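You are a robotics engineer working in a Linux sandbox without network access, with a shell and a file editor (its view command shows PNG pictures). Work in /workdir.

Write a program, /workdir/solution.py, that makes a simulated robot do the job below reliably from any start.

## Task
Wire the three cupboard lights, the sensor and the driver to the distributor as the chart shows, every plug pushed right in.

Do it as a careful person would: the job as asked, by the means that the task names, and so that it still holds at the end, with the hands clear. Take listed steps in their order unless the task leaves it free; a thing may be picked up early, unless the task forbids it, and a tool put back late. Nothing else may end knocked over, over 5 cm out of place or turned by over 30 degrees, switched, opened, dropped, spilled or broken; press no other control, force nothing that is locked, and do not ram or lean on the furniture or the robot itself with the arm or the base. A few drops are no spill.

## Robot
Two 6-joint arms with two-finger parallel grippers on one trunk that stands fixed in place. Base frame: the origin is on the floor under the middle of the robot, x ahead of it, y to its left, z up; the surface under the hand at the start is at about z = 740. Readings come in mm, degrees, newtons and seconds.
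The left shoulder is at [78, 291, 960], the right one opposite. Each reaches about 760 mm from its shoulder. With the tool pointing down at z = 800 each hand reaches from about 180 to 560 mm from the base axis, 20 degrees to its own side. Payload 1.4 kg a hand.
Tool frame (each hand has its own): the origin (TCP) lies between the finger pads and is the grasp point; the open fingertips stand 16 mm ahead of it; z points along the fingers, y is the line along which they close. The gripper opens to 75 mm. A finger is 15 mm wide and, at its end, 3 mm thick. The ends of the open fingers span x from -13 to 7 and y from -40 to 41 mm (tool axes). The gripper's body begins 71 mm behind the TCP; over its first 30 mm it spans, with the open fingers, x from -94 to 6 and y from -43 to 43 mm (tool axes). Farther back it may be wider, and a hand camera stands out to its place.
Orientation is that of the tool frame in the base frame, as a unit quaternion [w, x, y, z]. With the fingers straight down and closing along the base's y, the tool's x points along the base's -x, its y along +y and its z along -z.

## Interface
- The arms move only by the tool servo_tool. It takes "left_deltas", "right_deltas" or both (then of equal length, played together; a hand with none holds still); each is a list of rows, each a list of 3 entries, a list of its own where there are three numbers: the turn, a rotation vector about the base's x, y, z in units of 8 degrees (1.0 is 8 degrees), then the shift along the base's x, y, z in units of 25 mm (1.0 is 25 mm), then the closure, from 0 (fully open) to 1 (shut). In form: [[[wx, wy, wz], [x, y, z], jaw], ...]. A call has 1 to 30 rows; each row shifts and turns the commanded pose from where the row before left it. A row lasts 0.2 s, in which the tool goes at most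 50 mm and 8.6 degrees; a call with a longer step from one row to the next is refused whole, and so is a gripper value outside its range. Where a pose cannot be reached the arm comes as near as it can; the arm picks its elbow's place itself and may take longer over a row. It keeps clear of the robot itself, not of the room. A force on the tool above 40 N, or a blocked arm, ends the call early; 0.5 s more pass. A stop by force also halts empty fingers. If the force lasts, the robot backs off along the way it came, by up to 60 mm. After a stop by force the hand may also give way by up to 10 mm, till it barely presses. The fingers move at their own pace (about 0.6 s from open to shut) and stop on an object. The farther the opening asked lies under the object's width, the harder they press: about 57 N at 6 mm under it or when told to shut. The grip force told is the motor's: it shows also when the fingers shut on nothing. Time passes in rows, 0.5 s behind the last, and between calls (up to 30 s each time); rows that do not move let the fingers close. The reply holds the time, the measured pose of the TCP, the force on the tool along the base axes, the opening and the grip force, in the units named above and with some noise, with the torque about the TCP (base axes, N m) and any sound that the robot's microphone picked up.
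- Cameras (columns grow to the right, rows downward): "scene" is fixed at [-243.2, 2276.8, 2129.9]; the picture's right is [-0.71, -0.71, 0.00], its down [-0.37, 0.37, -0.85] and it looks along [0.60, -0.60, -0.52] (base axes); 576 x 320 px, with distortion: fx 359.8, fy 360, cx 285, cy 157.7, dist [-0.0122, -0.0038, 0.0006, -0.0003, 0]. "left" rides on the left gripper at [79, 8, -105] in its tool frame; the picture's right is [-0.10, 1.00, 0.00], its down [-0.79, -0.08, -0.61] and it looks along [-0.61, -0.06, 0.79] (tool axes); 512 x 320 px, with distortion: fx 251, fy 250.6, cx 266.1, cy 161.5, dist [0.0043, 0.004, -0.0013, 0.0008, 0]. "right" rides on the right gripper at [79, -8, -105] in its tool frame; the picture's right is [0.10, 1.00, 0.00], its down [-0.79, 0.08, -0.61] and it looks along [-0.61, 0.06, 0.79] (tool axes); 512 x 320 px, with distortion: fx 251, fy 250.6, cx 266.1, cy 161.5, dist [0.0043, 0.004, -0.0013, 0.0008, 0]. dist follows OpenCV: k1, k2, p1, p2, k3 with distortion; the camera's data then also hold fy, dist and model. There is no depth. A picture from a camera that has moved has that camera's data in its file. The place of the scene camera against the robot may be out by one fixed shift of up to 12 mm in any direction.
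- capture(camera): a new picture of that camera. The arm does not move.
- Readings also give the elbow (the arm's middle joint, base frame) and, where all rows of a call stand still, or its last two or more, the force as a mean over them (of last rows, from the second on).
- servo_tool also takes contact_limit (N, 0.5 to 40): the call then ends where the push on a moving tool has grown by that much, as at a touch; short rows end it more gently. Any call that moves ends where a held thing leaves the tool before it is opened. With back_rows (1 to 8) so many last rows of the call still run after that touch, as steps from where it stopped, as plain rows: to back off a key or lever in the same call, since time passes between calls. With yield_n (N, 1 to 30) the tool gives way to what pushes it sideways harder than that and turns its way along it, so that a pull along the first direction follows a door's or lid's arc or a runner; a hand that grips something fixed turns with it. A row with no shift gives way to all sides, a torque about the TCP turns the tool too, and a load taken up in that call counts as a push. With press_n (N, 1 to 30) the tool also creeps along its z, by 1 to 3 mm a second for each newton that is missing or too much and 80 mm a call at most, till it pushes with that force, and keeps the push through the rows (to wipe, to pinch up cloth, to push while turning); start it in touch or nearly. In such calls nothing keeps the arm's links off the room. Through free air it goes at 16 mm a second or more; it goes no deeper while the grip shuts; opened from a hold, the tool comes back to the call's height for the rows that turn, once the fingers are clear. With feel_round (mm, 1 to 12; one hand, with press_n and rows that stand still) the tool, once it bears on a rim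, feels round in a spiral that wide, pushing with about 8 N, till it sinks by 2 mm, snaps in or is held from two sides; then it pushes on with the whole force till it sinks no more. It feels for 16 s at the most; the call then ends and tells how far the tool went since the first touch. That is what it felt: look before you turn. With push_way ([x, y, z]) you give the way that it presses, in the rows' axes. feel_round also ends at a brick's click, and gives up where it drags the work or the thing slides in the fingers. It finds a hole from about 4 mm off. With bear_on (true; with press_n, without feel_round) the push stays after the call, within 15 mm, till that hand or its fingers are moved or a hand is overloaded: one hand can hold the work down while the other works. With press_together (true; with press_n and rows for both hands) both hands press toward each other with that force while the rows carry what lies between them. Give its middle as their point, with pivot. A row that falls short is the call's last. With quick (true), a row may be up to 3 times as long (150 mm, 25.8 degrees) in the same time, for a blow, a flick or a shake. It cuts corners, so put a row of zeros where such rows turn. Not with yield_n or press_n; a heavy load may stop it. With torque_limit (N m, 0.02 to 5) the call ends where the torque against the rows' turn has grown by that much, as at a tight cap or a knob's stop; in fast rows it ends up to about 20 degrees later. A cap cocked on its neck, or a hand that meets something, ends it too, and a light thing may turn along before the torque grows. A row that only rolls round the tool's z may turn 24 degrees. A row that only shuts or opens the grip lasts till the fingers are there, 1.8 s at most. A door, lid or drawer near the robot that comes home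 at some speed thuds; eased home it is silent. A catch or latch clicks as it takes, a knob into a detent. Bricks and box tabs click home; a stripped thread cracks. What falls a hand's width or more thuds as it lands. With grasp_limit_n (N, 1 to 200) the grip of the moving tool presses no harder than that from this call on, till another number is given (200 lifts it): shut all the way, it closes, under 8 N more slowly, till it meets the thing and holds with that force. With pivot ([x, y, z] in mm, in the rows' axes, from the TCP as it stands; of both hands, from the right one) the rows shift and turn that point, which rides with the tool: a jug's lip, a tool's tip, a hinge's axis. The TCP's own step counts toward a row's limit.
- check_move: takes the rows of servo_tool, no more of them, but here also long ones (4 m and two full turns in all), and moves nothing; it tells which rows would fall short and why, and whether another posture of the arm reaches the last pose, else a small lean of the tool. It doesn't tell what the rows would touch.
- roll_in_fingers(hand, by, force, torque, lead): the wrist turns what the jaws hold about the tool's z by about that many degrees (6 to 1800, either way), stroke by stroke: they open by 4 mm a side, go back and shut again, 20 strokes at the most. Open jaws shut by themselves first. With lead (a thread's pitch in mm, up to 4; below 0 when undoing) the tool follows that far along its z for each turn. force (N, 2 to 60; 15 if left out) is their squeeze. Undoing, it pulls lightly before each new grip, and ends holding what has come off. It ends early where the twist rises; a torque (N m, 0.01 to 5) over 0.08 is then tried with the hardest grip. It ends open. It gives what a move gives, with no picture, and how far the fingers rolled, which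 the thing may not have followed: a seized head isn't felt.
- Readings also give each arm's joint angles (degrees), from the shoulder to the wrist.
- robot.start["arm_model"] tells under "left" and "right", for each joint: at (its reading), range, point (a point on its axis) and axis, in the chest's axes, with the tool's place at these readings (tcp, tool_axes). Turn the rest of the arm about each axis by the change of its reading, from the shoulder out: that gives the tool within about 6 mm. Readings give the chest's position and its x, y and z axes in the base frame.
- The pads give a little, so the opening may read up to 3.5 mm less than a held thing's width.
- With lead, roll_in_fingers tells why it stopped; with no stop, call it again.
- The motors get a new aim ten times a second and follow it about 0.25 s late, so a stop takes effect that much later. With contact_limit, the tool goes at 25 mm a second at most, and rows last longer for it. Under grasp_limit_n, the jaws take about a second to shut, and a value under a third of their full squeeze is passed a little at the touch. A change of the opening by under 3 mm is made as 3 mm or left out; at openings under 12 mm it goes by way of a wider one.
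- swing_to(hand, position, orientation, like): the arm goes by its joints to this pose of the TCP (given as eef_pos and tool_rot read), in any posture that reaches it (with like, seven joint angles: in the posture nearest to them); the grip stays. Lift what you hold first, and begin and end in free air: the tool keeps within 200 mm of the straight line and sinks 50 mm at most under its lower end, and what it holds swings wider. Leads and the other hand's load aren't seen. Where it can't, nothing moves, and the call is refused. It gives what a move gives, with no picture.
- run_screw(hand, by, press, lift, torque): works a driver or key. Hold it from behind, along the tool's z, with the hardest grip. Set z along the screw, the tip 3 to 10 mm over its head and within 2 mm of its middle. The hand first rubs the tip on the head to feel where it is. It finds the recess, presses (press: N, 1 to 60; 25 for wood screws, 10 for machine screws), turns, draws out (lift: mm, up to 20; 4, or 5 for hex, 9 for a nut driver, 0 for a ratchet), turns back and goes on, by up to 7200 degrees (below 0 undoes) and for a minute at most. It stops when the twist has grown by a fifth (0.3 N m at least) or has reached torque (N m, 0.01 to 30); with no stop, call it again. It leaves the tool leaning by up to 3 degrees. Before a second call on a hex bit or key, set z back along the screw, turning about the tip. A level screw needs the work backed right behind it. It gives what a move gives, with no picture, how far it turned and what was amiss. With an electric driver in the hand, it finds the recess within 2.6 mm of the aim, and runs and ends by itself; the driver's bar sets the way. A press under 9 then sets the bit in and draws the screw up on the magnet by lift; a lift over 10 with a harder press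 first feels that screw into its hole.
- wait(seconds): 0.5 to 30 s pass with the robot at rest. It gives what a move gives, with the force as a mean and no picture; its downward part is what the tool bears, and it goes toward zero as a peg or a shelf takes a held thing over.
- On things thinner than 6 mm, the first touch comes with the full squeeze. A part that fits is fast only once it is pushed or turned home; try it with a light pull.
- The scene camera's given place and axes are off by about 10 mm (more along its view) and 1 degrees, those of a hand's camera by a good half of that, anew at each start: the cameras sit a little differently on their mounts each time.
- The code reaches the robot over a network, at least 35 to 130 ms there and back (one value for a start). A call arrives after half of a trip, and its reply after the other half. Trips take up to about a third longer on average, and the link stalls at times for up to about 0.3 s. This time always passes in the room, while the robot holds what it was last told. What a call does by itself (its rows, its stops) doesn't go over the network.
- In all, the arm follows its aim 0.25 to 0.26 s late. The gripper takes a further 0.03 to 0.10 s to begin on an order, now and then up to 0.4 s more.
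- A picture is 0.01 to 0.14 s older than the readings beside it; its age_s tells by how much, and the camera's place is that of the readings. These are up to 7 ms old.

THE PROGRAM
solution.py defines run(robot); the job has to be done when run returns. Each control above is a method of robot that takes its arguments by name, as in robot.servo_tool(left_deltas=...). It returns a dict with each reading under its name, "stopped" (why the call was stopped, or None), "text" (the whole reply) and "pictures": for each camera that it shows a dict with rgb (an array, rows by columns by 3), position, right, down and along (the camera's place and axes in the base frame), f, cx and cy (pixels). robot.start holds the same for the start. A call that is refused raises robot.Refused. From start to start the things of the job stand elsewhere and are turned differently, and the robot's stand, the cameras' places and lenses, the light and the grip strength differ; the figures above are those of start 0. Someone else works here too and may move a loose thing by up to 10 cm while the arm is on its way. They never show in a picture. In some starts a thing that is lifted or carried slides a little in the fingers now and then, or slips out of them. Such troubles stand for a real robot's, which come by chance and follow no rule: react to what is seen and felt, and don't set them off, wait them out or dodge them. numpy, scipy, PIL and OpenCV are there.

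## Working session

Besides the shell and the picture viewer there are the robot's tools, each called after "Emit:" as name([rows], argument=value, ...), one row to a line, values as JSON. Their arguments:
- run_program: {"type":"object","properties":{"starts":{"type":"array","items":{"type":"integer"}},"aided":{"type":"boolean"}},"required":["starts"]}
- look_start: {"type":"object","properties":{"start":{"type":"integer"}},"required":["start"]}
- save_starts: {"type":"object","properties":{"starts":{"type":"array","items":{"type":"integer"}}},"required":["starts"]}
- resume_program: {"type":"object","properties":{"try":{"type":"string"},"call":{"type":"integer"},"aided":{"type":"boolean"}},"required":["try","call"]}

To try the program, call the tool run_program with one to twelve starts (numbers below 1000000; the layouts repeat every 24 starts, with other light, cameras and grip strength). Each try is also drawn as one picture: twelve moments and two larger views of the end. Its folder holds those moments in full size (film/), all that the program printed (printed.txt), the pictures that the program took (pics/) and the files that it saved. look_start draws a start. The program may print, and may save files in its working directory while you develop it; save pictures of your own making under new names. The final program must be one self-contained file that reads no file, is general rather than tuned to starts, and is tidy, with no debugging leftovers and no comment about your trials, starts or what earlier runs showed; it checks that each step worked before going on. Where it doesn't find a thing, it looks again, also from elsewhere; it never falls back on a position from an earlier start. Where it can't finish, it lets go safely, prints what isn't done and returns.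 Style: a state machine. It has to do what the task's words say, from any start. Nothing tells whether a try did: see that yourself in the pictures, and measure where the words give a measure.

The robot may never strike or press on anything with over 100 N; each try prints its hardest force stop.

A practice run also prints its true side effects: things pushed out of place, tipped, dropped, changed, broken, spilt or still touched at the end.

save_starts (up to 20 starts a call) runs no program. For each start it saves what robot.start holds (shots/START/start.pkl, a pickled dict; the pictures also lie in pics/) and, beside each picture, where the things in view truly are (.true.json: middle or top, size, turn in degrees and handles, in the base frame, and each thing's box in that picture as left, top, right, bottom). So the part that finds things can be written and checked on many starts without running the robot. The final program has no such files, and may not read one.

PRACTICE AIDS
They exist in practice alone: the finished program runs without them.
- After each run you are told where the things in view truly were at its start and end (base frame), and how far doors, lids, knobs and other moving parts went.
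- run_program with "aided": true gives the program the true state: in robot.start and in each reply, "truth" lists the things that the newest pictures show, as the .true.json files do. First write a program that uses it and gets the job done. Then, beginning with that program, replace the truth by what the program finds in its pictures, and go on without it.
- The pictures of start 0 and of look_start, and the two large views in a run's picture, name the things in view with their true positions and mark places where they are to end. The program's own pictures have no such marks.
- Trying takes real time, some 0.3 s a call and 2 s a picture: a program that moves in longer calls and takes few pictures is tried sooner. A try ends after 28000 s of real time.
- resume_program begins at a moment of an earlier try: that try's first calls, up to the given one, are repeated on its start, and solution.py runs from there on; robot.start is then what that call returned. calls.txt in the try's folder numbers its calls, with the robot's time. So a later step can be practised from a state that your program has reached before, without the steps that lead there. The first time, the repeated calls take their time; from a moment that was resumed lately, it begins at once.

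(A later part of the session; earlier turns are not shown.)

```bash
cd /workdir; cat src/h_plans.py src/j_wiring.py
```

```text
# ----------------------------------------------------------------------------------------------------------------
# Plans: how to take a plug, and where to lay it down first if no hand can bring it to its socket as it lies
# ----------------------------------------------------------------------------------------------------------------

OPEN_GAP = 22.0
STOWED, LAID = -45.0, -68.0  # how far ahead a plug may be put down
ARCH = -140.0  # the cable of a seated plug hangs over the table up to here
# Where the fingertips may take a plug: how far along it, how high over the table, how wide open, at what cost.
Hold = collections.namedtuple("Hold", "along height gap cost")
BODY_HOLDS = (Hold(-3.0, 3.0, OPEN_GAP, 0.0), Hold(-7.0, 4.8, OPEN_GAP, 0.6), Hold(2.0, 4.8, OPEN_GAP, 0.8))
CABLE_HOLD = Hold(-35.0, 0.7, 15.0, 4.0)
END_TO_END = Hold(0.0, 4.9, 36.0, 4.5)  # pinches the corners of a plug that lies along the plate
DRAW = 32.0  # how far such a plug is drawn away
CAMERA_BOX = np.array(list(itertools.product((63.0, 95.0), (-26.0, 26.0), (-121.0, -89.0))))


@functools.lru_cache(maxsize=None)
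def hand_points(gap):
    """Points all over the fingers, the gripper's body and the camera, in the tool frame."""
    return np.array([a + part * (b - a) for piece in finger_slices(gap) + [CAMERA_BOX]
                     for a, b in itertools.combinations(piece, 2) for part in (0.0, 0.15, 0.35, 0.65, 1.0)])


def seat(board, colour, left, height=SOCKET_HEIGHT, out=0.0, lean=(0.0, 0.0)):
    """A plug with its pin in line with a socket, so far out of it, and leaning by a pitch and a roll."""
    axes = frame(board.heading, *lean)
    return Plug(colour, board.place(PIN[colour] - out, left, height) - (HALF_LENGTH + PIN[colour]) * axes[:, 0], axes)


class Grip:
    """A way to hold a plug: the pose of an arm's tool in the plug's frame."""

    def __init__(self, arm, tcp, tool, hold):
        self.arm, self.tcp, self.tool, self.hold = arm, tcp, tool, hold

    @classmethod
    def astride(cls, arm, tool, hold, side=0.0):
        """The grip with the fingertips on both sides of a lying plug."""
        tips = np.array([(x, y * hold.gap, FINGERTIP[2]) for x in (FINGER[0][1], FINGER_BACK) for y in (-0.5, 0.5)]) @ tool.T
        return cls(arm, vec(hold.along, side, hold.height - HALF_WIDTH) - vec(tips.mean(0)[:2], tips[:, 2].min()), tool, hold)

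    def closed(self, tcp, tool, plug):
        """The grip that comes of shutting the fingers in this pose, which centre and straighten the plug."""
        ahead = plug.axes[:, 0] @ tool * [1, 0, 1]
        ahead, side = ahead / norm(ahead), vec(0, np.sign(self.tool[1, 1]), 0)
        axes = np.array([ahead, side, np.cross(ahead, side)])
        return Grip(self.arm, axes @ ((tcp - plug.centre) @ tool * [1, 0, 1]), axes, self.hold)

    def tipped(self, pitch, rise=0.0):
        """The same grip on a plug that sits with its nose raised by pitch and its middle by rise."""
        spin = frame(0.0, pitch)
        return Grip(self.arm, (self.tcp - rise * UP) @ spin, spin.T @ self.tool, self.hold)

    def likeness(self, other):
        """How much of this grip's failure is to be feared for another: from 0 to 1."""
        same_spot = (self.hold.gap == other.hold.gap) * math.exp(-abs(self.hold.along - other.hold.along) / 8.0)
        same_pose = self.arm is other.arm and np.trace(self.tool.T @ other.tool) > 2.8
        return 0.7 * same_spot + 0.3 * same_pose

    def is_holding(self):
        """Whether the fingers stand as far apart as a cable is thick, or a plug across its faces or its edges."""
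        gap = self.arm.gap
        return 0.4 < gap < 9.0 if self.hold is CABLE_HOLD else 10.5 < gap < 13.6 or 15.8 < gap < 17.8

    def check(self):
        if not self.is_holding():
            raise Trouble("the plug has slipped out")

    def pose(self, plug):
        return plug.place(*self.tcp), plug.axes @ self.tool

    def point(self, along):
        """A point on the plug's axis in the tool frame."""
        return (vec(along, 0, 0) - self.tcp) @ self.tool

    def below(self, plug):
        """The plug in the hand as it would lie on the table straight below."""
        tcp, tool = self.arm.true_pose()
        return Plug(plug.colour, vec((tcp + tool @ self.point(0.0))[:2], TABLE + HALF_WIDTH),
                    frame(heading_of(tool @ self.tool[0])), plug.fit, plug.surety)


class Plan:
    """Take a plug with a grip, then lay it down as goal shows or, with no goal, plug it in with this lean."""

    def __init__(self, cost, grip, lean=(0.0, 0.0), goal=None):
        self.cost, self.grip, self.lean, self.goal = cost, grip, lean, goal

    def __bool__(self):
        return bool(self.cost < math.inf)


def cheapest(plans):
    return min(plans, key=lambda plan: plan.cost, default=Plan(math.inf, None))


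def distance(points, plug, below=0.0, cable=0.0):
    """How near these points come to a plug with so much of its cable, or to the space that reaches so far below."""
    along, left, up = ((points - plug.centre) @ plug.axes).T
    radius = np.interp(-along - HALF_LENGTH, (2.0, 3.0, TAIL), (HALF_WIDTH, 4.0, 3.0))
    return np.maximum.reduce([along - HALF_LENGTH - 2.0, -along - HALF_LENGTH - TAIL - cable, np.abs(left) - radius,
                              up - radius, -up - radius - below]).min()


class Planner:
    """Finds plans for one plug among the other plugs, loose and seated. It shuns the grips that have failed."""

    def __init__(self, arms, board, plug, socket, loose, seated, failures, droop):
        self.arms, self.board, self.plug, self.socket = arms, board, plug, socket
        self.loose, self.seated, self.failures, self.droop = loose, seated, failures, droop

    def risk(self, grip):
        return grip.hold.cost + 3.5 * sum(failure.likeness(grip) for failure in self.failures)

    def entries(self):
        return {hold: list(self.ways_in(hold)) for hold in BODY_HOLDS}

    def strain(self, grip, plug):
        """A cost for holding a plug in this pose; infinite where the arm or the room does not allow it."""
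        tcp, tool = grip.pose(plug)
        local = hand_points(round(grip.hold.gap))
        points = tcp + local @ tool.T
        margin = 0.04 * (FINGERTIP[2] - local[:, 2])
        loose, seated = [[other for other in plugs if norm(other.centre - tcp) < 150.0] for plugs in (self.loose, self.seated)]
        if (self.board.clearance(points) < margin).any() or any(distance(points, other, 35.0, 3.0) < 1.5 for other in seated):
            return math.inf
        crowding = sum(np.interp(distance(points, other), (0.0, 2.0, 5.0), (15.0, 2.5, 0.0)) for other in loose)
        crowding += sum(2.5 * (distance(points, other, 35.0, 20.0) < 1.0) for other in seated)
        return grip.arm.strain(tcp, tool) + crowding

    def way_in(self, grip, pitch=0.0):
        """The best roll with which a grip can push the plug, pitched by so much, into its socket."""
        best = cheapest([])
        for roll in (0, -12, 12, -24, 24):
            if best.cost > 1.2 + abs(roll) / 20.0:
                ends = [seat(self.board, self.plug.colour, self.socket, out=out, lean=(pitch, roll)) for out in (0.0, 35.0)]
                best = cheapest([best, Plan(max(self.strain(grip, end) for end in ends) + abs(roll) / 10.0, grip, (pitch, roll))])
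        return best

    def ways_in(self, hold):
        """The grips in which an arm can take the plug to its socket, given that its nose will hang down."""
        for arm, tilt in itertools.product(self.arms, (26, 18, 34, 10)):
            grip = Grip.astride(arm, tool_axes(0.0, tilt), hold)
            plan = self.way_in(grip.tipped(-self.droop, self.droop / 5.0))
            if plan:
                yield Plan(plan.cost + abs(tilt + self.droop - 31.0) / 20.0, grip, plan.lean)

    def direct(self):
        """The best plan that takes the plug straight to the socket."""
        return cheapest(Plan(way.cost + self.risk(way.grip) + self.strain(way.grip, self.plug), way.grip, way.lean)
                        for hold in BODY_HOLDS for way in self.entries[hold])

    def onward(self, goal):
        """What it will cost to take the plug to the socket once it lies in this pose."""
        return min((way.cost + self.strain(way.grip, goal) for way in self.entries[BODY_HOLDS[0]]), default=math.inf)

    def grips(self):
        """The grips that can lift the plug, whichever way round, as plans without a goal."""
        for hold, arm, spin in itertools.product((*BODY_HOLDS, CABLE_HOLD), self.arms, (0, 180)):
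            for tilt, roll in itertools.product((10, -10, 30, 42), (0, -14, 14)):
                grip = Grip.astride(arm, tool_axes(spin, tilt, roll), hold)
                yield Plan(self.risk(grip) + abs(tilt - 10) / 30.0 + abs(roll) / 10.0 + self.strain(grip, self.plug), grip)

    def drawings(self):
        """For a plug that lies by the plate: the plans that pinch it end to end and draw it off sideways."""
        if on_table(self.board.local(self.plug.centre), 25.0):
            return
        for arm, way, tilt in itertools.product(self.arms, (-1.0, 1.0), (40, 30, 48)):
            grip = Grip.astride(arm, tool_axes(90.0 * way, tilt), END_TO_END, -2.0 * way)
            goal = Plug(self.plug.colour, self.plug.place(0.0, -DRAW * way), self.plug.axes)
            if on_table(self.board.local(goal.centre), 22.0):
                strain = max(self.strain(grip, self.plug), arm.strain(*grip.pose(goal)))
                yield Plan(self.risk(grip) + abs(tilt - 40) / 20.0 + strain, grip, goal=goal)

    def places(self, scan, anchor, taut, arches, stow):
        """Poses to lay the plug down in, each with a cost for the cable's bend, its pull and what lies there.

        The arches are the sockets of other leads. To stow the plug is to lay it close before its own socket.
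        """
        board, plug = self.board, self.plug
        grid = board.plan(0.0, TABLE_LEFT, TABLE + 3.0, (130, 475), 2.0)
        clutter = np.clip(scan.picture(grid)[0].max(2) - 0.25, 0.0, 1.0)
        footprint = np.meshgrid(np.arange(-24.0, 30.0, 3.0), np.arange(-18.0, 19.0, 3.0))
        needed = wrap(board.heading - plug.heading)
        for angle in [0.0, *np.copysign(np.arange(20.0, abs(needed) + 10.0, 15.0), needed)]:
            chord = 110.0 * np.sinc(angle / 360.0)
            natural = plug.centre - 110.0 * level(plug.heading) + chord * level(plug.heading + angle / 2)
            middle = board.place(STOWED - 1.0, self.socket, plug.centre[2]) if stow else natural
            bend = abs(needed - angle) / 40.0 if stow else abs(angle) / 60.0
            for shift in itertools.product(np.arange(-7, 8) * (10.0 if stow else 20.0), repeat=2):
                goal = Plug(plug.colour, middle + board.axes @ vec(shift, 0.0), frame(plug.heading + angle))
                local = board.local(goal.centre)
                stretch = -math.inf if anchor is None else norm(goal.place(-HALF_LENGTH - TAIL - 25.0) - anchor) + 25.0
                stretch -= CABLE[plug.colour]
                if local[0] < (STOWED if stow else LAID) and on_table(local, 40.0) and not (taut and stretch > -25.0):
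                    rows, columns = grid.cell(goal.place(*footprint))
                    covered = (local[0] > ARCH) * sum(max(60.0 - abs(local[1] - left), 0.0) for left in arches) / 8.0
                    yield (norm(shift) / 35.0 + bend + covered + max(stretch, 0.0) / 60.0
                           + 40.0 * lookup(clutter, columns, rows).mean()
                           + 5.0 * any(norm(other.centre - goal.centre) < 40.0 for other in self.loose)), goal

    def detour(self, plans, places):
        """A plan that lays the plug where it can go on to its socket, or else on the way to such a place."""
        plans = sorted(filter(None, plans), key=lambda plan: plan.cost)
        plans = [plan for arm, way in itertools.product(self.arms, (-1, 1)) for plan in
                 [each for each in plans if each.grip.arm is arm and way * each.grip.tool[1, 1] > 0][:3]]
        closed = [plan.grip.closed(*plan.grip.pose(self.plug), self.plug) for plan in plans]

        def carry(cost, goal):
            return cheapest(Plan(cost + plan.cost + self.strain(grip, goal), plan.grip, goal=goal)
                            for plan, grip in zip(plans, closed))

        best, least = cheapest([]), cheapest(plans).cost
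        places = sorted(places, key=lambda place: place[0])
        for cost, goal in places:
            if cost + least >= best.cost - 1.0:
                break
            plan = carry(cost, goal)
            if plan.cost < best.cost:
                spring = math.copysign(5.0 + abs(wrap(goal.heading - self.plug.heading)) / 6.0, wrap(goal.heading - self.board.heading))
                plan.cost += max(self.onward(Plug(goal.colour, goal.centre, frame(goal.heading + angle))) for angle in (0.0, spring))
                best = cheapest([best, plan])
        if best:
            return best
        stage = self.board.place(-110.0, self.socket)
        places = [(0.3 * cost + norm(goal.centre - stage) / 40.0 + abs(wrap(goal.heading - self.board.heading)) / 20.0, goal)
                  for cost, goal in places if norm(goal.centre - self.plug.centre) > 30.0]
        return next(filter(None, (carry(*place) for place in sorted(places, key=lambda place: place[0]))), best)
# ----------------------------------------------------------------------------------------------------------------
# The wiring: which plugs belong to one lead, and which socket each of them is to go to
# ----------------------------------------------------------------------------------------------------------------

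LEAST_FIT = {WHITE: 0.8, BLACK: 0.55, RED: 0.95}
# One piece of the work: an end, the socket that it goes to, and the same for its lead's other end (None at the driver).
Step = collections.namedtuple("Step", "end socket other other_socket")


class End:
    """One end of a lead: its plug as last seen, or the socket that it sits in."""

    def __init__(self, colour):
        self.colour, self.plug, self.socket, self.step = colour, None, None, None
        self.in_sight, self.snapped, self.droop = False, False, DROOP
        self.handled, self.misses, self.reseats, self.failures = 0, 0, 0, []

    def see(self, plug):
        """Takes a new sighting of the plug, weighing its direction against the one that was known."""
        if self.plug and norm(self.plug.centre - plug.centre) < 30.0:
            plug.surety += 0.6 * self.plug.surety * (plug.axes[:, 0] @ self.plug.axes[:, 0])
        self.plug, self.in_sight = plug if plug.surety >= 0 else plug.reversed(), True


def pairings(items):
    """All ways to split the items into pairs."""
    if not items:
        yield []
    for k in range(1, len(items)):
        for rest in pairings(items[1:k] + items[k + 1:]):
            yield [(items[0], items[k])] + rest


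class Wiring:
    """What is known of the five leads."""

    def __init__(self, board, chart):
        self.board = board
        self.circuits = sorted(((TERMINALS[chart[lamp]], lamp) for lamp in LAMPS), reverse=True)
        self.ends = [End(colour) for colour in [WHITE] * 6 + [BLACK] * 2 + [RED]]
        self.misfit = np.full((6, 6), 0.5 * WORST_MISFIT)

    def loose(self, colour=None):
        return [end for end in self.ends if end.socket is None and colour in (None, end.colour)]

    def seated(self):
        return [end for end in self.ends if end.socket is not None]

    def unseat(self, end):
        print(f"A {end.colour} plug has come out of its socket.")
        note("OUT", end.socket)  #DBG
        end.plug, end.socket = Plug(end.colour, self.board.place(-60.0, end.socket, TABLE), np.eye(3)), None
        end.snapped, end.reseats = False, 0

    def update(self, scan, is_empty):
        """Recognises the loose plugs in a new scan and follows the white cables between them.

        One plug too many on the table may have been pulled out: is_empty looks at the socket that an end was put in.
        """
        for colour in COLOURS:
            found = [plug for plug in scan.plugs(colour) if plug.fit > LEAST_FIT[colour]]
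            for end in self.seated():
                if end.colour == colour and len(found) > len(self.loose(colour)):
                    if scan.tail(seat(self.board, colour, end.socket)) < 0.0 and is_empty(end):
                        self.unseat(end)
            ends = self.loose(colour)
            note("scan", colour, len(ends), [(self.board.local(p.centre)[:2].round().tolist(), round(p.heading), round(float(p.fit), 1), round(float(p.surety), 1)) for p in found[:len(ends) + 1]])  #DBG
            found = found[:len(ends)]
            moved = [[math.sqrt(norm(end.plug.centre - plug.centre) + 0.5 * min(abs(wrap(end.plug.heading - plug.heading)), 60.0))
                      if end.plug else 9.0 for plug in found] for end in ends]
            for end in ends:
                end.in_sight = False
            for row, column in zip(*optimize.linear_sum_assignment(np.reshape(moved, (len(ends), len(found))))):
                ends[row].see(found[column])
        seen = [k for k, end in enumerate(self.ends[:6]) if end.socket is None and end.in_sight]
        if len(seen) > 1:
            misfits = scan.misfits([self.ends[k].plug for k in seen])
            traced = misfits.min(1) < 0.6 * WORST_MISFIT
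            self.misfit[np.ix_(seen, seen)] += 0.5 * (traced | traced[:, None]) * (misfits - self.misfit[np.ix_(seen, seen)])

    def where(self, end):
        """Where an end is, as (ahead, left)."""
        if end.socket is not None:
            return vec(0.0, end.socket)
        return self.board.local(end.plug.centre)[:2] if end.plug else vec(TABLE_FRONT, 0.0)

    def share_out(self, leads, circuits):
        """Gives each circuit a lead, as a step for each of its ends; empty if the seated ends do not allow it.

        The leads that lie nearer to the board get the earlier circuits, so that none ends under those wired before it.
        """
        options = []
        for order, flips in itertools.product(itertools.permutations(leads), itertools.product((1, -1), repeat=len(leads))):
            shares = [[Step(lead[::flip][k], circuit[k], lead[::flip][1 - k], circuit[1 - k]) for k in (0, 1)]
                      for lead, flip, circuit in zip(order, flips, circuits)]
            if all(step.end.socket in (None, step.socket) for share in shares for step in share):
                options.append((sum(rank * self.where(step.end)[0] + (self.where(step.end)[1] - step.socket) ** 2 / 5000.0
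                                    for rank, share in enumerate(shares) for step in share), shares))
        return min(options, key=lambda option: option[0], default=(math.inf, []))[1]

    def steps(self):
        """The steps that are left, in their order, and by how much the white plugs' pairing beats the next best.

        The lights' terminals go first, from the left, and then the lights, from the right: so no lead has to be
        carried over one that lies on it. The sensor follows, and the driver is last.
        """
        options = []
        for pairs in pairings(list(range(6))):
            shares = self.share_out([[self.ends[k] for k in pair] for pair in pairs], self.circuits)
            if shares:
                options.append((sum(self.misfit[pair] for pair in pairs), shares))
        (cost, lights), (next_cost, _), *_ = sorted(options + [(math.inf, [])], key=lambda option: option[0])
        terminals, lamps = zip(*lights)
        steps = [*terminals, *sorted(lamps, key=lambda step: step.socket),
                 *self.share_out([self.ends[6:8]], [(TERMINALS["S"], SENSOR)])[0],
                 Step(self.ends[8], TERMINALS["IN"], None, DRIVER)]
        return [step for step in steps if step.end.socket is None], next_cost - cost

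    def is_in_the_way(self, step, first):
        """Whether a step's plug would be covered or shut out from its socket by the cable of the first step."""
        ahead, left = self.where(step.end)
        if step.end in (first.end, first.other) or not step.end.in_sight or step.end.handled > 1:
            return False
        if step.end.colour == WHITE:
            return ahead > ARCH and abs(left - first.socket) < 40.0
        enclosed = (step.socket - first.socket) * (step.socket - first.other_socket) < 0
        return enclosed and (left - first.socket) * np.sign(step.socket - first.socket) < 35.0
```

```bash
cd /workdir; cat src/d_motion.py; cat dev/hooks.py
```

```text
# ----------------------------------------------------------------------------------------------------------------
# Motion: straight paths, and the joints' friction taken out by feed-forward and by closing the loop
# ----------------------------------------------------------------------------------------------------------------

FRICTION = vec(0.22, 0.65, 0.52, 0.45, 0.36, 0.33)
STICKINESS = vec(0.12, 0.17, 0.28, 0.22, 0.13, 0.15)
STIFFNESS = vec(80.0, 80.0, 80.0, 10.0, 10.0, 10.0)  # N m per radian
MOST_LAG = np.degrees(1.0 / STIFFNESS) + FRICTION  # a nudge leans on what it may touch with 1 N m at the most
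MOST_ROWS, ROW_TURN, ELBOW_TURN = 30, 7.0, 3.0
CRUISE = TABLE + 90.0
SNAG = 14.0  # N
GAZE = vec(-0.39, 0.0, 0.92)  # in the tool frame: where the camera sees past the fingers


class Trouble(Exception):
    """A step did not work out."""


class Rig:
    """Moves the arms and takes their pictures."""

    def __init__(self, robot):
        self.robot = robot
        self.arms = [Arm(robot.start, hand) for hand in HANDS]
        self.parked, self.heard = set(), ""

    @staticmethod
    def rows_between(arm, start, end, shift, angle):
        """How many rows of so long a shift or so wide an angle lead from one posture to another."""
        (a, a_tool), (b, b_tool) = arm.chain.forward(start)[:2], arm.chain.forward(end)[:2]
        return max(norm(b - a) / shift, math.degrees(norm(rotvec_of(b_tool @ a_tool.T))) / angle, 1e-6)

    def play(self, arm, aims, **limits):
        """Commands these motor angles, one to a row. Returns why the rows ended early, if they did."""
        steps = zip(np.vstack([arm.aim, aims]), aims)
        aims = [q for a, b in steps for q in np.linspace(a, b, 2 + int(self.rows_between(arm, a, b, 46.0, 8.2)))[1:]]
        for first in range(0, len(aims), MOST_ROWS):
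            part = np.vstack([arm.aim, aims[first:first + MOST_ROWS]])
            poses = [arm.chain.forward(q)[:2] for q in part]
            rows = [[(np.degrees(rotvec_of(tool @ last_tool.T)) / 8.0).tolist(), ((tcp - last) / 25.0).tolist(), arm.jaw]
                    for (last, last_tool), (tcp, tool) in zip(poses, poses[1:])]
            try:
                reply = self.robot.servo_tool(**{arm.hand + "_deltas": rows}, **limits)
            except self.robot.Refused as refusal:
                raise Trouble(f"a move was refused: {refusal}") from refusal
            arm.aim = part[-1]
            for each in self.arms:
                each.read(reply)
            self.heard += str(reply.get("heard") or "")
            stopped = reply["stopped"] or ("out of reach" if "out of reach" in reply["text"] else None)
            if stopped and "the measured one" in stopped:
                arm.aim = arm.q.copy()
            elif stopped:
                line = np.vstack([np.linspace(a, b, 20) for a, b in zip(part, part[1:])])
                arm.aim = line[norm(line - arm.q, 1).argmin()]
            if stopped:
                return stopped
        return None

    def path(self, arm, poses, speed):
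        """Motor angles, a row apart, that lead on straight lines by way of these poses of the tool to the last one."""
        knots, rows = [arm.q], [0.0]
        for number, (tcp, tool) in enumerate(poses, 1):
            start, (goal, miss) = knots[-1], arm.solve(tcp, tool)
            if miss > (3.0 if number == len(poses) else 30.0):
                raise Trouble(f"the {arm.hand} hand cannot reach {np.round(tcp).tolist()}")
            origin = arm.true_pose(start)[0]
            for part in np.linspace(0, 1, 2 + int(norm(tcp - origin) / 25 + np.abs(goal - start).max() / 12))[1:]:
                q = start + part * (goal - start)
                at, rot = origin + part * (tcp - origin), arm.true_pose(q)[1]
                straight, miss = arm.solve(at, rot, q)
                if part < 1.0 and arm.evasion(straight).any():
                    straight, miss = arm.solve(at + arm.evasion(straight), rot, q)
                knots.append(straight if miss < 1.0 else q)
                stretch = abs(min(knots[-1][2], SLOW_ELBOW) - min(knots[-2][2], SLOW_ELBOW))
                rows.append(rows[-1] + max(self.rows_between(arm, *knots[-2:], speed, ROW_TURN), stretch / ELBOW_TURN))
        pace = np.cumsum([0.5] + [1.0] * math.ceil(rows[-1] - 1.3) + [0.55, 0.25])
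        return np.transpose([np.interp(pace / pace[-1] * rows[-1], rows, joint) for joint in np.transpose(knots)])

    def follow(self, arm, path, **limits):
        """Plays a path with each joint's aim ahead of it by that joint's friction."""
        way, aims = np.clip((arm.aim - arm.q) / FRICTION, -1, 1), []
        for before, q in zip(np.vstack([arm.q, path]), path):
            way = np.clip(way + (q - before) / 0.06, -1, 1)
            aims.append(q + FRICTION * way)
        stopped = self.play(arm, aims, **limits)
        if not stopped:
            drift = arm.aim - arm.q - FRICTION * way
            arm.aim = arm.aim - drift * (0.2 if np.abs(drift).max() < 1.2 else 1.0)
        return stopped

    def move(self, arm, *poses, speed=38.0):
        """Goes through these poses of the tool, in free air."""
        stopped = self.follow(arm, self.path(arm, poses, speed))
        if stopped:
            raise Trouble(f"the {arm.hand} arm was stopped: {stopped}")

    def tow(self, arm, *poses, speed):
        """Goes through these poses among the leads, and back the way it came if one of them holds the hand."""
        path, done, halts = self.path(arm, poses, speed), 0, 0
        while self.follow(arm, path[done:], contact_limit=SNAG):
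            reached = norm(path - arm.q, 1).argmin()
            done, halts = reached, halts + 1 if reached <= done + 1 else 1
            note("   halt", done, len(path), arm.force)  #DBG
            if halts > 1:
                self.follow(arm, path[done::-1])
                raise Trouble(f"a lead holds the {arm.hand} hand back")

    def settle(self, arm, tcp, tool, tolerance, axes, tip=FINGERTIP, nudges=10):
        """Nudges the joints that promise most until a point of the tool is in place, along the given axes."""
        scale = np.diag(1.0 / vec(tolerance)) @ axes.T
        for attempt in range(nudges + 1):
            at, rot = arm.true_pose()
            points, joints = arm.chain.forward(arm.q)[2:]
            error = vec(scale @ (tcp + tool @ tip - at - rot @ tip), np.degrees(rotvec_of(tool @ rot.T)) / 2.5)
            note("   settle", attempt, error.round(1))  #DBG
            if norm(error) < 1.0 + 0.06 * attempt or attempt == nudges:
                return norm(error) < 2.0
            effect = np.vstack([scale @ np.radians(np.cross(joints, at + rot @ tip - points)).T, joints.T / 2.5])
            plans = []
            for used in itertools.product((0.0, 1.0), repeat=6):
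                part = effect * used
                step = np.linalg.solve(part.T @ part + 0.05 * np.eye(6), part.T @ error)
                plans.append((3.0 * norm(error - part @ step) ** 2 + norm(part * STICKINESS) ** 2, step))
            step = min(plans[1:], key=lambda plan: plan[0])[1]
            way, lag = np.sign(step) * (np.abs(step) > 0.01), arm.aim - arm.q
            lag = np.where(way, way * np.maximum(0.8 * FRICTION, way * lag), np.clip(lag, -FRICTION / 2, FRICTION / 2))
            aim = arm.q + step + np.clip(lag, -MOST_LAG, MOST_LAG)
            if self.play(arm, np.linspace(arm.aim, aim, 3 + int(np.abs(step).max()))[1:]):
                return False

    def loaded(self, arm, tool, tip, force):
        """The motor angles that hold a point of the tool where it is, in these axes and against this force."""
        at, rot = arm.true_pose()
        q = arm.solve(at + (rot - tool) @ tip, tool, arm.q)[0]
        at, rot, points, axes = arm.chain.forward(q)
        return q + np.degrees(np.cross(axes, (at + rot @ tip - points) / 1000.0) @ force / STIFFNESS)

    def ramp(self, arm, *aims, pace=2.5):
        """Leads the motors' aims evenly through these angles, by so many degrees a row at the most."""
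        rows = [arm.aim]
        for aim in aims:
            rows += list(np.linspace(rows[-1], aim, 2 + int(np.abs(aim - rows[-1]).max() / pace))[1:])
        return self.play(arm, rows[1:])

    def grip(self, arm, gap):
        """Opens or shuts the fingers where they are."""
        arm.set_gap(gap)
        self.play(arm, [arm.aim] * 3)

    def squeeze(self, arm, force):
        self.play(arm, [arm.aim] * 2, grasp_limit_n=force)

    def travel(self, arm, tcp, tool):
        """Goes to a pose by way of the cruising height."""
        at, rot = arm.true_pose()
        over = vec(tcp[:2], max(tcp[2], CRUISE))
        way = [(vec(at[:2], CRUISE), rot)] if at[2] < CRUISE - 10.0 else []
        self.parked.discard(arm)
        self.move(arm, *way, (over, tool))
        if tcp[2] < CRUISE:
            self.move(arm, (tcp, tool), speed=20.0)

    def park(self, arm):
        if arm not in self.parked:
            self.travel(arm, vec(230.0, 430.0 * arm.side, 1000.0), tool_axes(30.0 * arm.side))
            self.parked.add(arm)

    def reach(self, arm, tcp, tool):
        """Goes to a pose after the other arm has made room."""
        self.park(self.arms[1 - self.arms.index(arm)])
        self.travel(arm, tcp, tool)

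    def look(self, arm):
        picture = self.robot.capture(camera=arm.hand)["pictures"][arm.hand]
        arm.read_picture(picture)
        return View(picture, arm)

    def behold(self, arms, point, heading, tilt, distance):
        """A view of a point from as near to this direction as one of the arms gets, or None."""
        options = []
        for swing, lean, (rank, arm) in itertools.product((0, -20, 20, -45, 45), (0, 12, -10, 25, 40), enumerate(arms)):
            tool = tool_axes(heading + swing, tilt + lean)
            tcp = point - tool @ (arm.eye + distance * GAZE)
            options.append((math.hypot(swing, lean) / 20.0 + 0.4 * rank, arm, tcp, tool))
        best, least = None, math.inf
        for cost, arm, tcp, tool in sorted(options, key=lambda option: option[0]):
            if cost < least and tcp[2] > BOX_TOP + 25.0:
                cost += max(arm.strain(tcp, tool) - 1.0, 0.0)
                best, least = ((arm, tcp, tool), cost) if cost < least else (best, least)
        if best:
            self.reach(*best)
        return best and self.look(best[0])
# ---- development hooks ----
import pickle as _pk, time as _tm, traceback as _tb, glob as _gl, os as _os
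_LOG = []; _CALLS = []; _T = [0.0]; _T0 = [0.0]; _LIMIT = 1800; _RESUME_AS = None
def note(*a):
    _LOG.append(f"[{len(_CALLS)} {_T[0]:.0f}s] " + " ".join(str(x) for x in a))
    if a[0] == "==" and _JOB and _JOB[0].wiring: _SNAPS.append((len(_CALLS), a[1], _freeze(_JOB[0])))
import io as _io
_SNAPS = []
def _long(m): return m if len(m) > 15 else vec(m[:14], 0, 0, m[14], 0, 0)
def _freeze(job):
    class P(_pk.Pickler):
        def persistent_id(s, o):
            if isinstance(o, type) and globals().get(o.__name__) is o: return ("class", o.__name__)
            if isinstance(o, View): return ("view", o.call, o.arm.hand)
            if isinstance(o, Arm): return ("arm", o.hand)
            if isinstance(o, Scan): return ("scan", [(v.call, v.arm.hand) for v in o.views])
            if isinstance(o, Hold): return ("hold", o.along)
            if o is job.rig: return ("rig",)
    f = _io.BytesIO(); P(f).dump(job.__dict__)
    return dict(job=f.getvalue(), arms={a.hand: _pk.dumps({k: x for k, x in a.__dict__.items() if k != "chain"}) for a in job.arms}, parked=[a.hand for a in job.rig.parked], board=(job.board.origin, job.board.heading))
def _thaw(rec, folder, n, name=None):
    """the job as it was at the beginning of a state in an earlier try"""
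    n, name, snap = next(x for x in _pk.load(open(f"{folder}/snaps.pkl", "rb")) if x[0] == n and name in (None, x[1]))
    job = Job(rec); arms = {a.hand: a for a in job.arms}; first = {v.arm.hand: v for v in job.views}
    for h, a in arms.items(): a.__dict__.update(_pk.loads(snap["arms"][h])); a.model = _long(a.model)
    job.rig.parked = {arms[h] for h in snap["parked"]}; old = _pk.load(open(f"{folder}/views.pkl", "rb"))["views"]
    _CALLS[:] = rec._old[:n]; _T[0] = _T0[0] = [c[2]["t"] for c in _CALLS if not isinstance(c[2], str) and "t" in c[2]][-1]
    for k in old:
        if k <= n:
            v = _VIEWS[k] = View.__new__(View); v.__dict__.update(old[k]); v.arm = arms[v.__dict__.pop("hand")]; v.rgb = v.log = v._open = None
    def view(k, hand):
        if not k: return first[hand]
        v = _VIEWS[k]; v.rgb = cv2.imread(_CALLS[k - 1][2]["pictures"][hand]["file"])[:, :, ::-1].copy(); v.log = np.log(v.rgb.astype(np.float32) + 10); return v
    holds = {h.along: h for g in globals().values() for h in (g if type(g) is tuple else [g]) if isinstance(h, Hold)}
    class U(_pk.Unpickler):
        def persistent_load(s, p):
            return {"class": lambda: globals()[p[1]], "view": lambda: view(*p[1:]), "arm": lambda: arms[p[1]], "rig": lambda: job.rig, "hold": lambda: holds[p[1]],
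                    "scan": lambda: Scan([view(*k) for k in p[1]], Board(*snap["board"]))}[p[0]]()
    job.__dict__.update(U(_io.BytesIO(snap["job"])).load())
    for end in job.wiring.ends: end.__dict__ = {**End(end.colour).__dict__, **end.__dict__}
    for end in job.wiring.ends: end.failures = end.failures if isinstance(end.failures, list) else []
    return job, name
def _history(folder):
    """start and calls of an earlier try, each picture with the name of its file"""
    start, calls = _pk.load(open(f"{folder}/calls.pkl", "rb"))
    files = sorted([f for f in _gl.glob(f"{folder}/pics/*.png") if not _os.path.basename(f).startswith("000_")], key=lambda f: int(_os.path.basename(f).split("_")[0]))
    own = [p for c in calls if not isinstance(c[2], str) for p in c[2]["pictures"].values() if "file" not in p]
    for p, f in zip(own, files[len(files) - len(own):]):
        p["file"] = f
    return start, calls
class _End(BaseException):
    pass
class _Rec:
    def __init__(s, r, resume=None):
        s._r = r; s._old = []
        s.Refused = r.Refused if r else type("Refused", (Exception,), {})
        if resume:
            s.start, s._old = _history(resume[0]); s._old = s._old[:resume[1]]
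        else:
            s.start = r.start
    def __getattr__(s, n):
        def f(**k):
            if len(_CALLS) < len(s._old):
                name, kw, c = s._old[len(_CALLS)]
                if name != n or set(kw) != set(k):
                    note("DIVERGED", name, list(kw), n, list(k)); print(_LOG[-1]); raise _End()
                _CALLS.append((name, kw, c))
                if isinstance(c, str): raise s.Refused(c)
                _T0[0] = c.get("t", _T0[0])
                r = dict(c); r["pictures"] = {h: dict(p, rgb=cv2.imread(p["file"])[:, :, ::-1].copy()) for h, p in c["pictures"].items()}
            elif s._r is None or _T[0] > _T0[0] + _LIMIT:
                raise _End()
            else:
                try:
                    r = getattr(s._r, n)(**k)
                except s._r.Refused as e:
                    _CALLS.append((n, k, str(e))); raise
                c = dict(r); c["pictures"] = {h: {a: b for a, b in p.items() if a != "rgb"} for h, p in r.get("pictures", {}).items()}
                _CALLS.append((n, k, c))
            _T[0] = r.get("t", _T[0])
            if r.get("stopped"): note("  stopped:", r["stopped"][:110])
            return r
        return f
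_VIEWS = {}; _JOB = []
_vi = View.__init__
def _view_init(self, *a):
    _vi(self, *a); self.call = len(_CALLS); _VIEWS[len(_CALLS)] = self
    for k in [k for k in _VIEWS if 0 < k < len(_CALLS) - 40 and _VIEWS[k].rgb is not None and _JOB and _JOB[0].wiring and _VIEWS[k] not in _JOB[0].views and not (_JOB[0].table and _VIEWS[k] in _JOB[0].table.views)]:
        _VIEWS[k].rgb = _VIEWS[k].log = _VIEWS[k]._open = None
View.__init__ = _view_init
_ji = Job.__init__
def _job_init(self, *a):
    _JOB.append(self); _ji(self, *a)
Job.__init__ = _job_init
def _dump_views(path):
    job = _JOB[0]
    _pk.dump(dict(board=job.board and (job.board.origin, job.board.heading), arms={a.hand: dict(model=a.model, eye=a.eye, hand_margin=a.hand_margin) for a in job.arms},
                  views={k: dict({n: x for n, x in v.__dict__.items() if n not in ("rgb", "log", "_open", "arm")}, hand=v.arm.hand) for k, v in _VIEWS.items() if k}), open(path, "wb"))
_run = run
def run(robot):
    np.set_printoptions(precision=2, suppress=True, linewidth=220)
    global _RESUME
    def apart(r):
        c = _pk.load(open(f"{r[0]}/calls.pkl", "rb"))[1][r[1] - 1][2]
        d = robot.start
        if "t" in c: return sum(norm(vec(c[h + "_eef_pos"]) - d[h + "_eef_pos"]) for h in HANDS) if "t" in d else 1e9
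        return min([norm(vec(p["position"]) - d["pictures"][h]["position"]) for h, p in c["pictures"].items() if h in d.get("pictures", {})] + [1e9])
    _RESUME = min(_RESUME, key=apart) if _RESUME and robot.start.get("t", 1) > 0 else None
    rec = _Rec(robot, _RESUME)
    try:
        if _RESUME:
            job, name = _thaw(rec, *_RESUME); job.run(State[_RESUME_AS or name])
        else:
            _run(rec)
    except _End:
        note("TIME LIMIT"); print("dev time limit")
    except Exception:
        note(_tb.format_exc()); print(_tb.format_exc()[-600:])
    note("cpu", _tm.process_time()); _dump_views("views.pkl"); _pk.dump(_SNAPS, open("snaps.pkl", "wb"))
    _pk.dump((dict(rec.start), _CALLS), open("calls.pkl", "wb")); open("log.txt", "w").write("\n".join(_LOG) + "\n")
```

```bash
cd /workdir; cat src/a_geometry.py src/b_arm.py
```

```text
"""Wires three cupboard lights, a sensor and a driver to a distributor, as the chart behind them shows."""

import collections
import enum
import functools
import itertools
import math

import cv2
import numpy as np
from scipy import ndimage, optimize, sparse
from scipy.sparse import csgraph

# ----------------------------------------------------------------------------------------------------------------
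# Geometry and pictures (mm; angles in degrees unless they are rotation vectors)
# ----------------------------------------------------------------------------------------------------------------

TABLE = 740.0
UP = np.array([0.0, 0.0, 1.0])
HANDS = ("left", "right")


def vec(*parts):
    return np.hstack(parts).astype(float)


def norm(v, axis=None):
    return np.linalg.norm(v, axis=axis)


def wrap(angle):
    return (angle + 180.0) % 360.0 - 180.0


def heading_of(v):
    return math.degrees(math.atan2(v[1], v[0]))


def level(heading):
    """The level unit vector with that heading."""
    return np.array([math.cos(math.radians(heading)), math.sin(math.radians(heading)), 0.0])


def skew(v):
    v = np.asarray(v, float)
    m = np.zeros(v.shape[:-1] + (3, 3))
    m[..., 0, 1], m[..., 0, 2], m[..., 1, 2] = -v[..., 2], v[..., 1], -v[..., 0]
    return m - np.swapaxes(m, -1, -2)


def turn(rotvec):
    return cv2.Rodrigues(np.asarray(rotvec, float))[0]


def rotvec_of(rot):
    sine = 0.5 * np.array([rot[2, 1] - rot[1, 2], rot[0, 2] - rot[2, 0], rot[1, 0] - rot[0, 1]])
    if np.trace(rot) > 2.9:
        return sine * (1.0 + sine @ sine / 6.0)
    return cv2.Rodrigues(rot)[0].ravel()


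def nearest_rotation(m):
    u, _, vt = np.linalg.svd(np.asarray(m, float))
    return u @ vt


def from_quaternion(q):
    q = np.asarray(q, float) / norm(q)
    k = skew(q[1:])
    return np.eye(3) + 2.0 * q[0] * k + 2.0 * k @ k


def frame(heading, pitch=0.0, roll=0.0):
    """Axes of a thing that points along heading, its nose raised by pitch, its top leaning to the right by roll."""
    heading, pitch, roll = np.radians([heading, pitch, roll])
    return turn([0, 0, heading]) @ turn([0, -pitch, 0]) @ turn([roll, 0, 0])


def tool_axes(heading, tilt=0.0, roll=0.0):
    """The tool's axes with the camera behind it and the fingers slanting forward from straight down by tilt."""
    return frame(heading, 0.0, roll) @ frame(0.0, tilt) @ np.diag([-1.0, 1.0, -1.0])


def blur(image, sigma):
    return cv2.GaussianBlur(image, (0, 0), sigma)


def masked_blur(image, weight, sigma):
    total = blur(weight, sigma) + 1e-4
    if image.ndim == 3:
        weight, total = weight[..., None], total[..., None]
    return blur(image * weight, sigma) / total


def disc(radius):
    return cv2.getStructuringElement(cv2.MORPH_ELLIPSE, (2 * radius + 1, 2 * radius + 1))


def grow(mask, radius):
    return cv2.dilate(mask.astype(np.uint8), disc(radius)) > 0


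def shrink(mask, radius):
    return cv2.erode(mask.astype(np.uint8), disc(radius)) > 0


def lookup(image, u, v):
    """Bilinear samples of an image at any number of places."""
    shape, count = np.shape(u), np.size(u)
    padded = np.zeros((2, -(-count // 1024) * 1024), np.float32)
    padded[0, :count], padded[1, :count] = np.ravel(u), np.ravel(v)
    values = cv2.remap(image, *padded.reshape(2, -1, 1024), cv2.INTER_LINEAR, borderMode=cv2.BORDER_REPLICATE)
    return values.reshape((-1,) + image.shape[2:])[:count].reshape(shape + image.shape[2:])


class Grid:
    """A raster on a plane: cell [row, column] lies at origin + step * (row * down + column * right)."""

    def __init__(self, origin, down, right, shape, step=1.0):
        self.origin, self.down, self.right = vec(origin), vec(down), vec(right)
        self.shape, self.step = shape, step

    def place(self, row, column):
        return self.origin + self.step * (np.multiply.outer(row, self.down) + np.multiply.outer(column, self.right))

    def points(self):
        return self.place(*np.indices(self.shape))

    def cell(self, points):
        offset = (points - self.origin) / self.step
        return offset @ self.down, offset @ self.right


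# The finger as (z, front x, thickness) in the tool frame, from its end to the gripper's body.
FINGER = ((16.0, -5.5, 2.5), (-12.0, -31.0, 7.5), (-36.0, -53.0, 16.0), (-52.0, -80.0, 22.0), (-62.0, -94.0, 22.0))
FINGER_BACK = 6.5
FINGERTIP = np.array([FINGER_BACK, 0.0, FINGER[0][0]])


def finger_slices(gap):
    """The corners of the convex pieces of both fingers and of the gripper's body, in the tool frame."""
    pieces = [np.array([(x, side * (gap / 2 + y), z) for z, front, thick in pair
                        for x in (front, FINGER_BACK) for y in (0.0, thick)])
              for side in (-1, 1) for pair in zip(FINGER, FINGER[1:])]
    half = max(45.0, gap / 2 + 22.0)
    return pieces + [np.array(list(itertools.product((-94.0, 7.0), (-half, half), (-57.0, -80.0))))]


class View:
    """A picture of a hand's camera with the arm's posture and the best estimate of where the camera was."""

    def __init__(self, picture, arm):
        self.arm, self.gap, self.posture = arm, arm.gap, arm.posture()
        self.rgb = np.ascontiguousarray(picture["rgb"])
        self.log = np.log(self.rgb.astype(np.float32) + 10.0)
        self.lens = np.array([[picture["f"], 0, picture["cx"]], [0, picture.get("fy", picture["f"]), picture["cy"]],
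                              [0, 0, 1.0]])
        self.dist = vec(picture.get("dist", np.zeros(5)))
        self.slack = np.zeros(6)
        self.update()

    def update(self):
        """Places the tool and the camera by the arm's model and this picture's own correction."""
        tcp, axes = self.arm.true_pose(self.posture)
        eye, lens_axes = self.arm.camera()
        spin = turn(self.slack[3:])
        self.tool = spin @ axes
        self.eye, self.axes = tcp + axes @ eye + self.slack[:3], self.tool @ lens_axes
        self.tcp = self.eye - self.tool @ eye
        self._open = None

    def project(self, points):
        local = (points - self.eye) @ self.axes
        depth = np.maximum(local[..., 2], 1.0)
        x, y = np.clip(local[..., 0] / depth, -3, 3), np.clip(local[..., 1] / depth, -3, 3)
        k1, k2, p1, p2, k3 = self.dist
        r2 = np.minimum(x * x + y * y, 2.0)
        radial = 1 + r2 * (k1 + r2 * (k2 + r2 * k3))
        u = self.lens[0, 0] * (x * radial + 2 * p1 * x * y + p2 * (r2 + 2 * x * x)) + self.lens[0, 2]
        v = self.lens[1, 1] * (y * radial + p1 * (r2 + 2 * y * y) + 2 * p2 * x * y) + self.lens[1, 2]
        return np.where(local[..., 2] > 1.0, u, -1e3), v

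    def undistort(self, pixels):
        return cv2.undistortPoints(np.reshape(pixels, (-1, 1, 2)).astype(float), self.lens, self.dist).reshape(-1, 2)

    def on_plane(self, pixels, point, normal=UP):
        """Where the rays through these pixels meet a plane."""
        flat = self.undistort(pixels)
        rays = np.c_[flat, np.ones(len(flat))] @ self.axes.T
        return self.eye + rays * (((point - self.eye) @ normal) / (rays @ normal))[:, None]

    def hand_mask(self):
        mask = np.zeros(self.rgb.shape[:2], np.uint8)
        for piece in finger_slices(self.gap):
            corners = np.column_stack(self.project(self.tcp + piece @ self.tool.T))
            cv2.fillConvexPoly(mask, cv2.convexHull(np.round(corners * 8).astype(np.int32)), 1, shift=3)
        return mask

    def open_mask(self):
        """1 where the picture shows the room and 0 on the hand itself and at the rim."""
        if self._open is None:
            self._open = (~grow(self.hand_mask(), self.arm.hand_margin)).astype(np.float32)
            self._open[[0, -1]] = self._open[:, [0, 1, -1]] = 0.0
        return self._open

    def sample(self, points, image=None):
        """The colours (logarithmic, unless another image is given) at these points and whether they are in view."""
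        u, v = self.project(points)
        return lookup(self.log if image is None else image, u, v), lookup(self.open_mask(), u, v) > 0.99


def greenness(log_rgb):
    return log_rgb[..., 1] - 0.5 * (log_rgb[..., 0] + log_rgb[..., 2])
# ----------------------------------------------------------------------------------------------------------------
# The arm: kinematics, a model of how the hand truly lies, and motion
# ----------------------------------------------------------------------------------------------------------------

JOINTS = [0, 1, 3, 4, 5, 6]
# The model's unknowns: joint offsets, sag under gravity, turn and distance of the camera, shift and lean of the mount.
OFFSET, SAG, CAMERA_TURN, CAMERA_RANGE = slice(0, 6), slice(6, 10), slice(10, 13), 13
SHIFT, LEAN = slice(14, 17), slice(17, 19)
MODEL_MEAN = vec(0.0, 0.1, 0.25, np.zeros(3), 0.2, 0.0, 1.9, 3.4, np.zeros(3), 0.4, 0.0, 0.0, 0.3, 0.0, -0.95)
MODEL_SPREAD = vec(0.9, 0.4, 0.4, 2.0, 2.0, 2.5, 0.1, 0.15, 0.4, 0.8, 0.4, 0.4, 1.0, 1.1, [2.0] * 3, 0.2, 0.4)
GEAR_PLAY = vec(0.18, 0.07, 0.0, 0.0, 0.05, 0.04)
SHOULDER_ROOM, FULL_GAP = 190.0, 75.0
STRAIGHT_ELBOW, SLOW_ELBOW = 32.0, 50.0  # the links do not follow the motor beyond the one, and trail it beyond the other
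PLATFORM = vec(200.0, 0.0, 898.0)  # the hand's bulges, by the camera and the gripper's body, stay ahead of it or above
BULGES = np.array([(70.0, 0.0, -133.0), (-63.0, -29.0, -69.0), (-63.0, 29.0, -69.0)])


class Chain:
    """The kinematics of one arm, as its motors read it."""

    def __init__(self, start, hand):
        model = start["arm_model"][hand]
        chest, axes = vec(start["chest position"]), nearest_rotation(np.transpose(start["chest axes"]))
        self.at, self.range = vec(model["at"])[JOINTS], np.array(model["range"], float)[JOINTS]
        self.points = np.array(model["point"], float)[JOINTS] @ axes.T + chest
        self.axes = np.array(model["axis"], float)[JOINTS] @ axes.T
        self.axes /= norm(self.axes, 1)[:, None]
        self.tcp = axes @ vec(model["tcp"]) + chest
        self.tool = axes @ nearest_rotation(np.transpose(model["tool_axes"]))

    def forward(self, q):
        """The tool's place and axes, and a point on each joint's axis with that axis."""
        rot, shift = np.eye(3), np.zeros(3)
        points, axes = np.empty((6, 3)), np.empty((6, 3))
        for j, angle in enumerate(np.radians(q - self.at)):
            points[j], axes[j] = rot @ self.points[j] + shift, rot @ self.axes[j]
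            rot = rot @ turn(self.axes[j] * angle)
            shift = points[j] - rot @ self.points[j]
        return rot @ self.tcp + shift, rot @ self.tool, points, axes

    def guess(self, tcp, tool):
        """The first posture, swung toward this place and with the hand turned to these axes."""
        swing = wrap(heading_of(tcp - self.points[0]) - heading_of(self.tcp - self.points[0]))
        spin = heading_of(tool[:, 1]) - heading_of(self.tool[:, 1]) - swing
        return wrap(self.at + vec(swing, np.zeros(4), spin) * self.axes[:, 2])

    def inverse(self, tcp, tool, guess=None):
        """The joint angles nearest to guess for this pose, and by how much they miss it."""
        q, miss = self.guess(tcp, tool) if guess is None else vec(guess), np.inf
        for _ in range(40):
            at, rot, points, axes = self.forward(q)
            error = vec(tcp - at, 200.0 * rotvec_of(tool @ rot.T))
            miss, before = norm(error), miss
            if miss < 0.02 or abs(before - miss) < 0.002 * miss:
                break
            jacobian = np.vstack([np.einsum("jab,jb->aj", skew(axes), at - points), 200.0 * axes.T])
            step = np.degrees(jacobian.T @ np.linalg.solve(jacobian @ jacobian.T + 25.0 * np.eye(6), error))
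            q = np.clip(q + step * min(1.0, 20.0 / np.abs(step).max()), self.range[:, 0], self.range[:, 1])
        return q, miss

    def load(self, q):
        """The torque of gravity on each joint, in units of the hand's weight at 300 mm."""
        tcp, tool, points, axes = self.forward(q)
        masses = ((1, (points[1] + points[2]) / 2, 1.0), (2, (points[2] + points[3]) / 2, 0.8), (3, points[3], 0.4),
                  (5, tcp + tool @ [-15.0, 0.0, -110.0], 1.0))
        torque = np.zeros(6)
        for last, centre, mass in masses:
            arm = centre - points[:last + 1]
            torque[:last + 1] += mass * (axes[:last + 1, 1] * arm[:, 0] - axes[:last + 1, 0] * arm[:, 1])
        return torque / 300.0


class Arm:
    """What is known about one arm: its readings, the pose last commanded and the model of its errors."""

    def __init__(self, start, hand):
        self.hand, self.side = hand, 1.0 if hand == "left" else -1.0
        self.chain = Chain(start, hand)
        self.model = MODEL_MEAN.copy()
        self.aim = None
        self.read(start)
        self.aim = self.q.copy()
        self.jaw = 0.0
        picture = start["pictures"][hand]
        tcp, tool = self.chain.forward(self.q)[:2]
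        self.lens_axes = nearest_rotation(tool.T @ np.transpose([picture[k] for k in ("right", "down", "along")]))
        self.eye = self.told_eye = tool.T @ (vec(picture["position"]) - tcp)
        self.hand_margin = 22

    def read(self, reply):
        joints = vec(reply[self.hand + "_joint angles"])[JOINTS]
        tcp, tool = vec(reply[self.hand + "_eef_pos"]), from_quaternion(reply[self.hand + "_tool_rot"])
        at, rot, points, axes = self.chain.forward(joints)
        jacobian = np.vstack([np.einsum("jab,jb->aj", skew(axes), at - points) / 0.15, axes.T / 0.0012])
        error = vec((tcp - at) / 0.15, rotvec_of(tool @ rot.T) / 0.0012)
        self.q = joints + np.degrees(np.linalg.solve(jacobian.T @ jacobian + np.eye(6) / 0.0008 ** 2,
                                                     jacobian.T @ error))
        self.gap, self.force = float(reply[self.hand + "_finger_gap"]), vec(reply[self.hand + "_ft_force"])

    def read_picture(self, picture):
        """Takes the posture from the camera's place, since the arm creeps on for a moment after a move."""
        tool = nearest_rotation(np.transpose([picture[k] for k in ("right", "down", "along")])) @ self.lens_axes.T
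        self.q = self.chain.inverse(vec(picture["position"]) - tool @ self.told_eye, tool, self.q)[0]

    def set_gap(self, gap):
        """Sets the opening that the fingers take in the next move."""
        self.jaw = float(np.clip(1.0 - gap / FULL_GAP, 0.0, 1.0))

    def posture(self):
        return self.q - GEAR_PLAY * np.tanh(4.0 * (self.aim - self.q))

    def bend(self, q):
        """How far the links stand from the angles that their motors read."""
        return self.model[OFFSET] + vec(0.0, self.model[SAG], 0.0) * self.chain.load(q)

    def mount(self):
        """The turn and the shift that take the arm from where it is told to stand to where it does."""
        lean, foot = turn(np.radians(vec(self.model[LEAN], 0.0))), self.chain.points[0]
        return lean, foot - lean @ foot + self.model[SHIFT]

    def true_pose(self, q=None):
        q = self.posture() if q is None else q
        (tcp, tool), (lean, shift) = self.chain.forward(q + self.bend(q))[:2], self.mount()
        return lean @ tcp + shift, lean @ tool

    def solve(self, tcp, tool, guess=None):
        """The motor angles that truly give this pose, and by how much they miss it."""
        lean, shift = self.mount()
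        links, miss = self.chain.inverse((tcp - shift) @ lean, lean.T @ tool, guess)
        return links - self.bend(links - self.bend(links)), miss

    def evasion(self, q):
        """The shortest shift that takes the hand off the robot's own platform in this posture."""
        tcp, tool = self.chain.forward(q)[:2]
        depths = (PLATFORM - tcp - BULGES @ tool.T)[:, ::2]
        ahead, up = depths[(depths > 0.0).all(1)].max(0, initial=0.0)
        return vec(ahead, 0, 0) if ahead < up else vec(0, 0, up)

    def strain(self, tcp, tool):
        """A cost for a pose that grows near the joints' ends and as the arm stretches; infinite out of reach."""
        q, miss = self.solve(tcp, tool)
        spare = min((q - self.chain.range[:, 0]).min(), (self.chain.range[:, 1] - q).min(), q[2] - STRAIGHT_ELBOW)
        if miss > 0.5 or spare < 2.0 or self.evasion(q).any():
            return math.inf
        shoulder, wrist = self.chain.forward(q)[2][[0, 5]]
        if min(norm((tcp - shoulder)[:2]), norm((wrist - shoulder)[:2])) < SHOULDER_ROOM:
            return math.inf
        return 5.0 / spare + max(SLOW_ELBOW + 10.0 - q[2], 0.0) / 20.0

    def camera(self):
        """The camera's place and axes in the tool frame; it is turned about the fingertips, which it sees."""
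        spin, lever = turn(np.radians(self.model[CAMERA_TURN])), self.eye - FINGERTIP
        return FINGERTIP + spin @ lever * (1.0 + self.model[CAMERA_RANGE] / norm(lever)), spin @ self.lens_axes

    def camera_jacobian(self, view):
        """How the camera shifts (mm) and turns (radians) with each unknown of the model."""
        points, axes = self.chain.forward(view.posture + self.bend(view.posture))[2:]
        unit = math.radians(1.0)
        jacobian = np.zeros((6, len(self.model)))
        jacobian[:, OFFSET] = unit * np.hstack([np.cross(axes, view.eye - points), axes]).T
        jacobian[:, SAG] = jacobian[:, 1:5] * self.chain.load(view.posture)[1:5]
        lever = view.eye - view.tcp - view.tool @ FINGERTIP
        jacobian[:, CAMERA_TURN] = unit * np.hstack([np.cross(view.tool.T, lever), view.tool.T]).T
        jacobian[:3, CAMERA_RANGE] = lever / norm(lever)
        jacobian[:3, SHIFT] = np.eye(3)
        jacobian[:, LEAN] = unit * np.hstack([np.cross(np.eye(2, 3), view.eye - points[0]), np.eye(2, 3)]).T
        return jacobian
```

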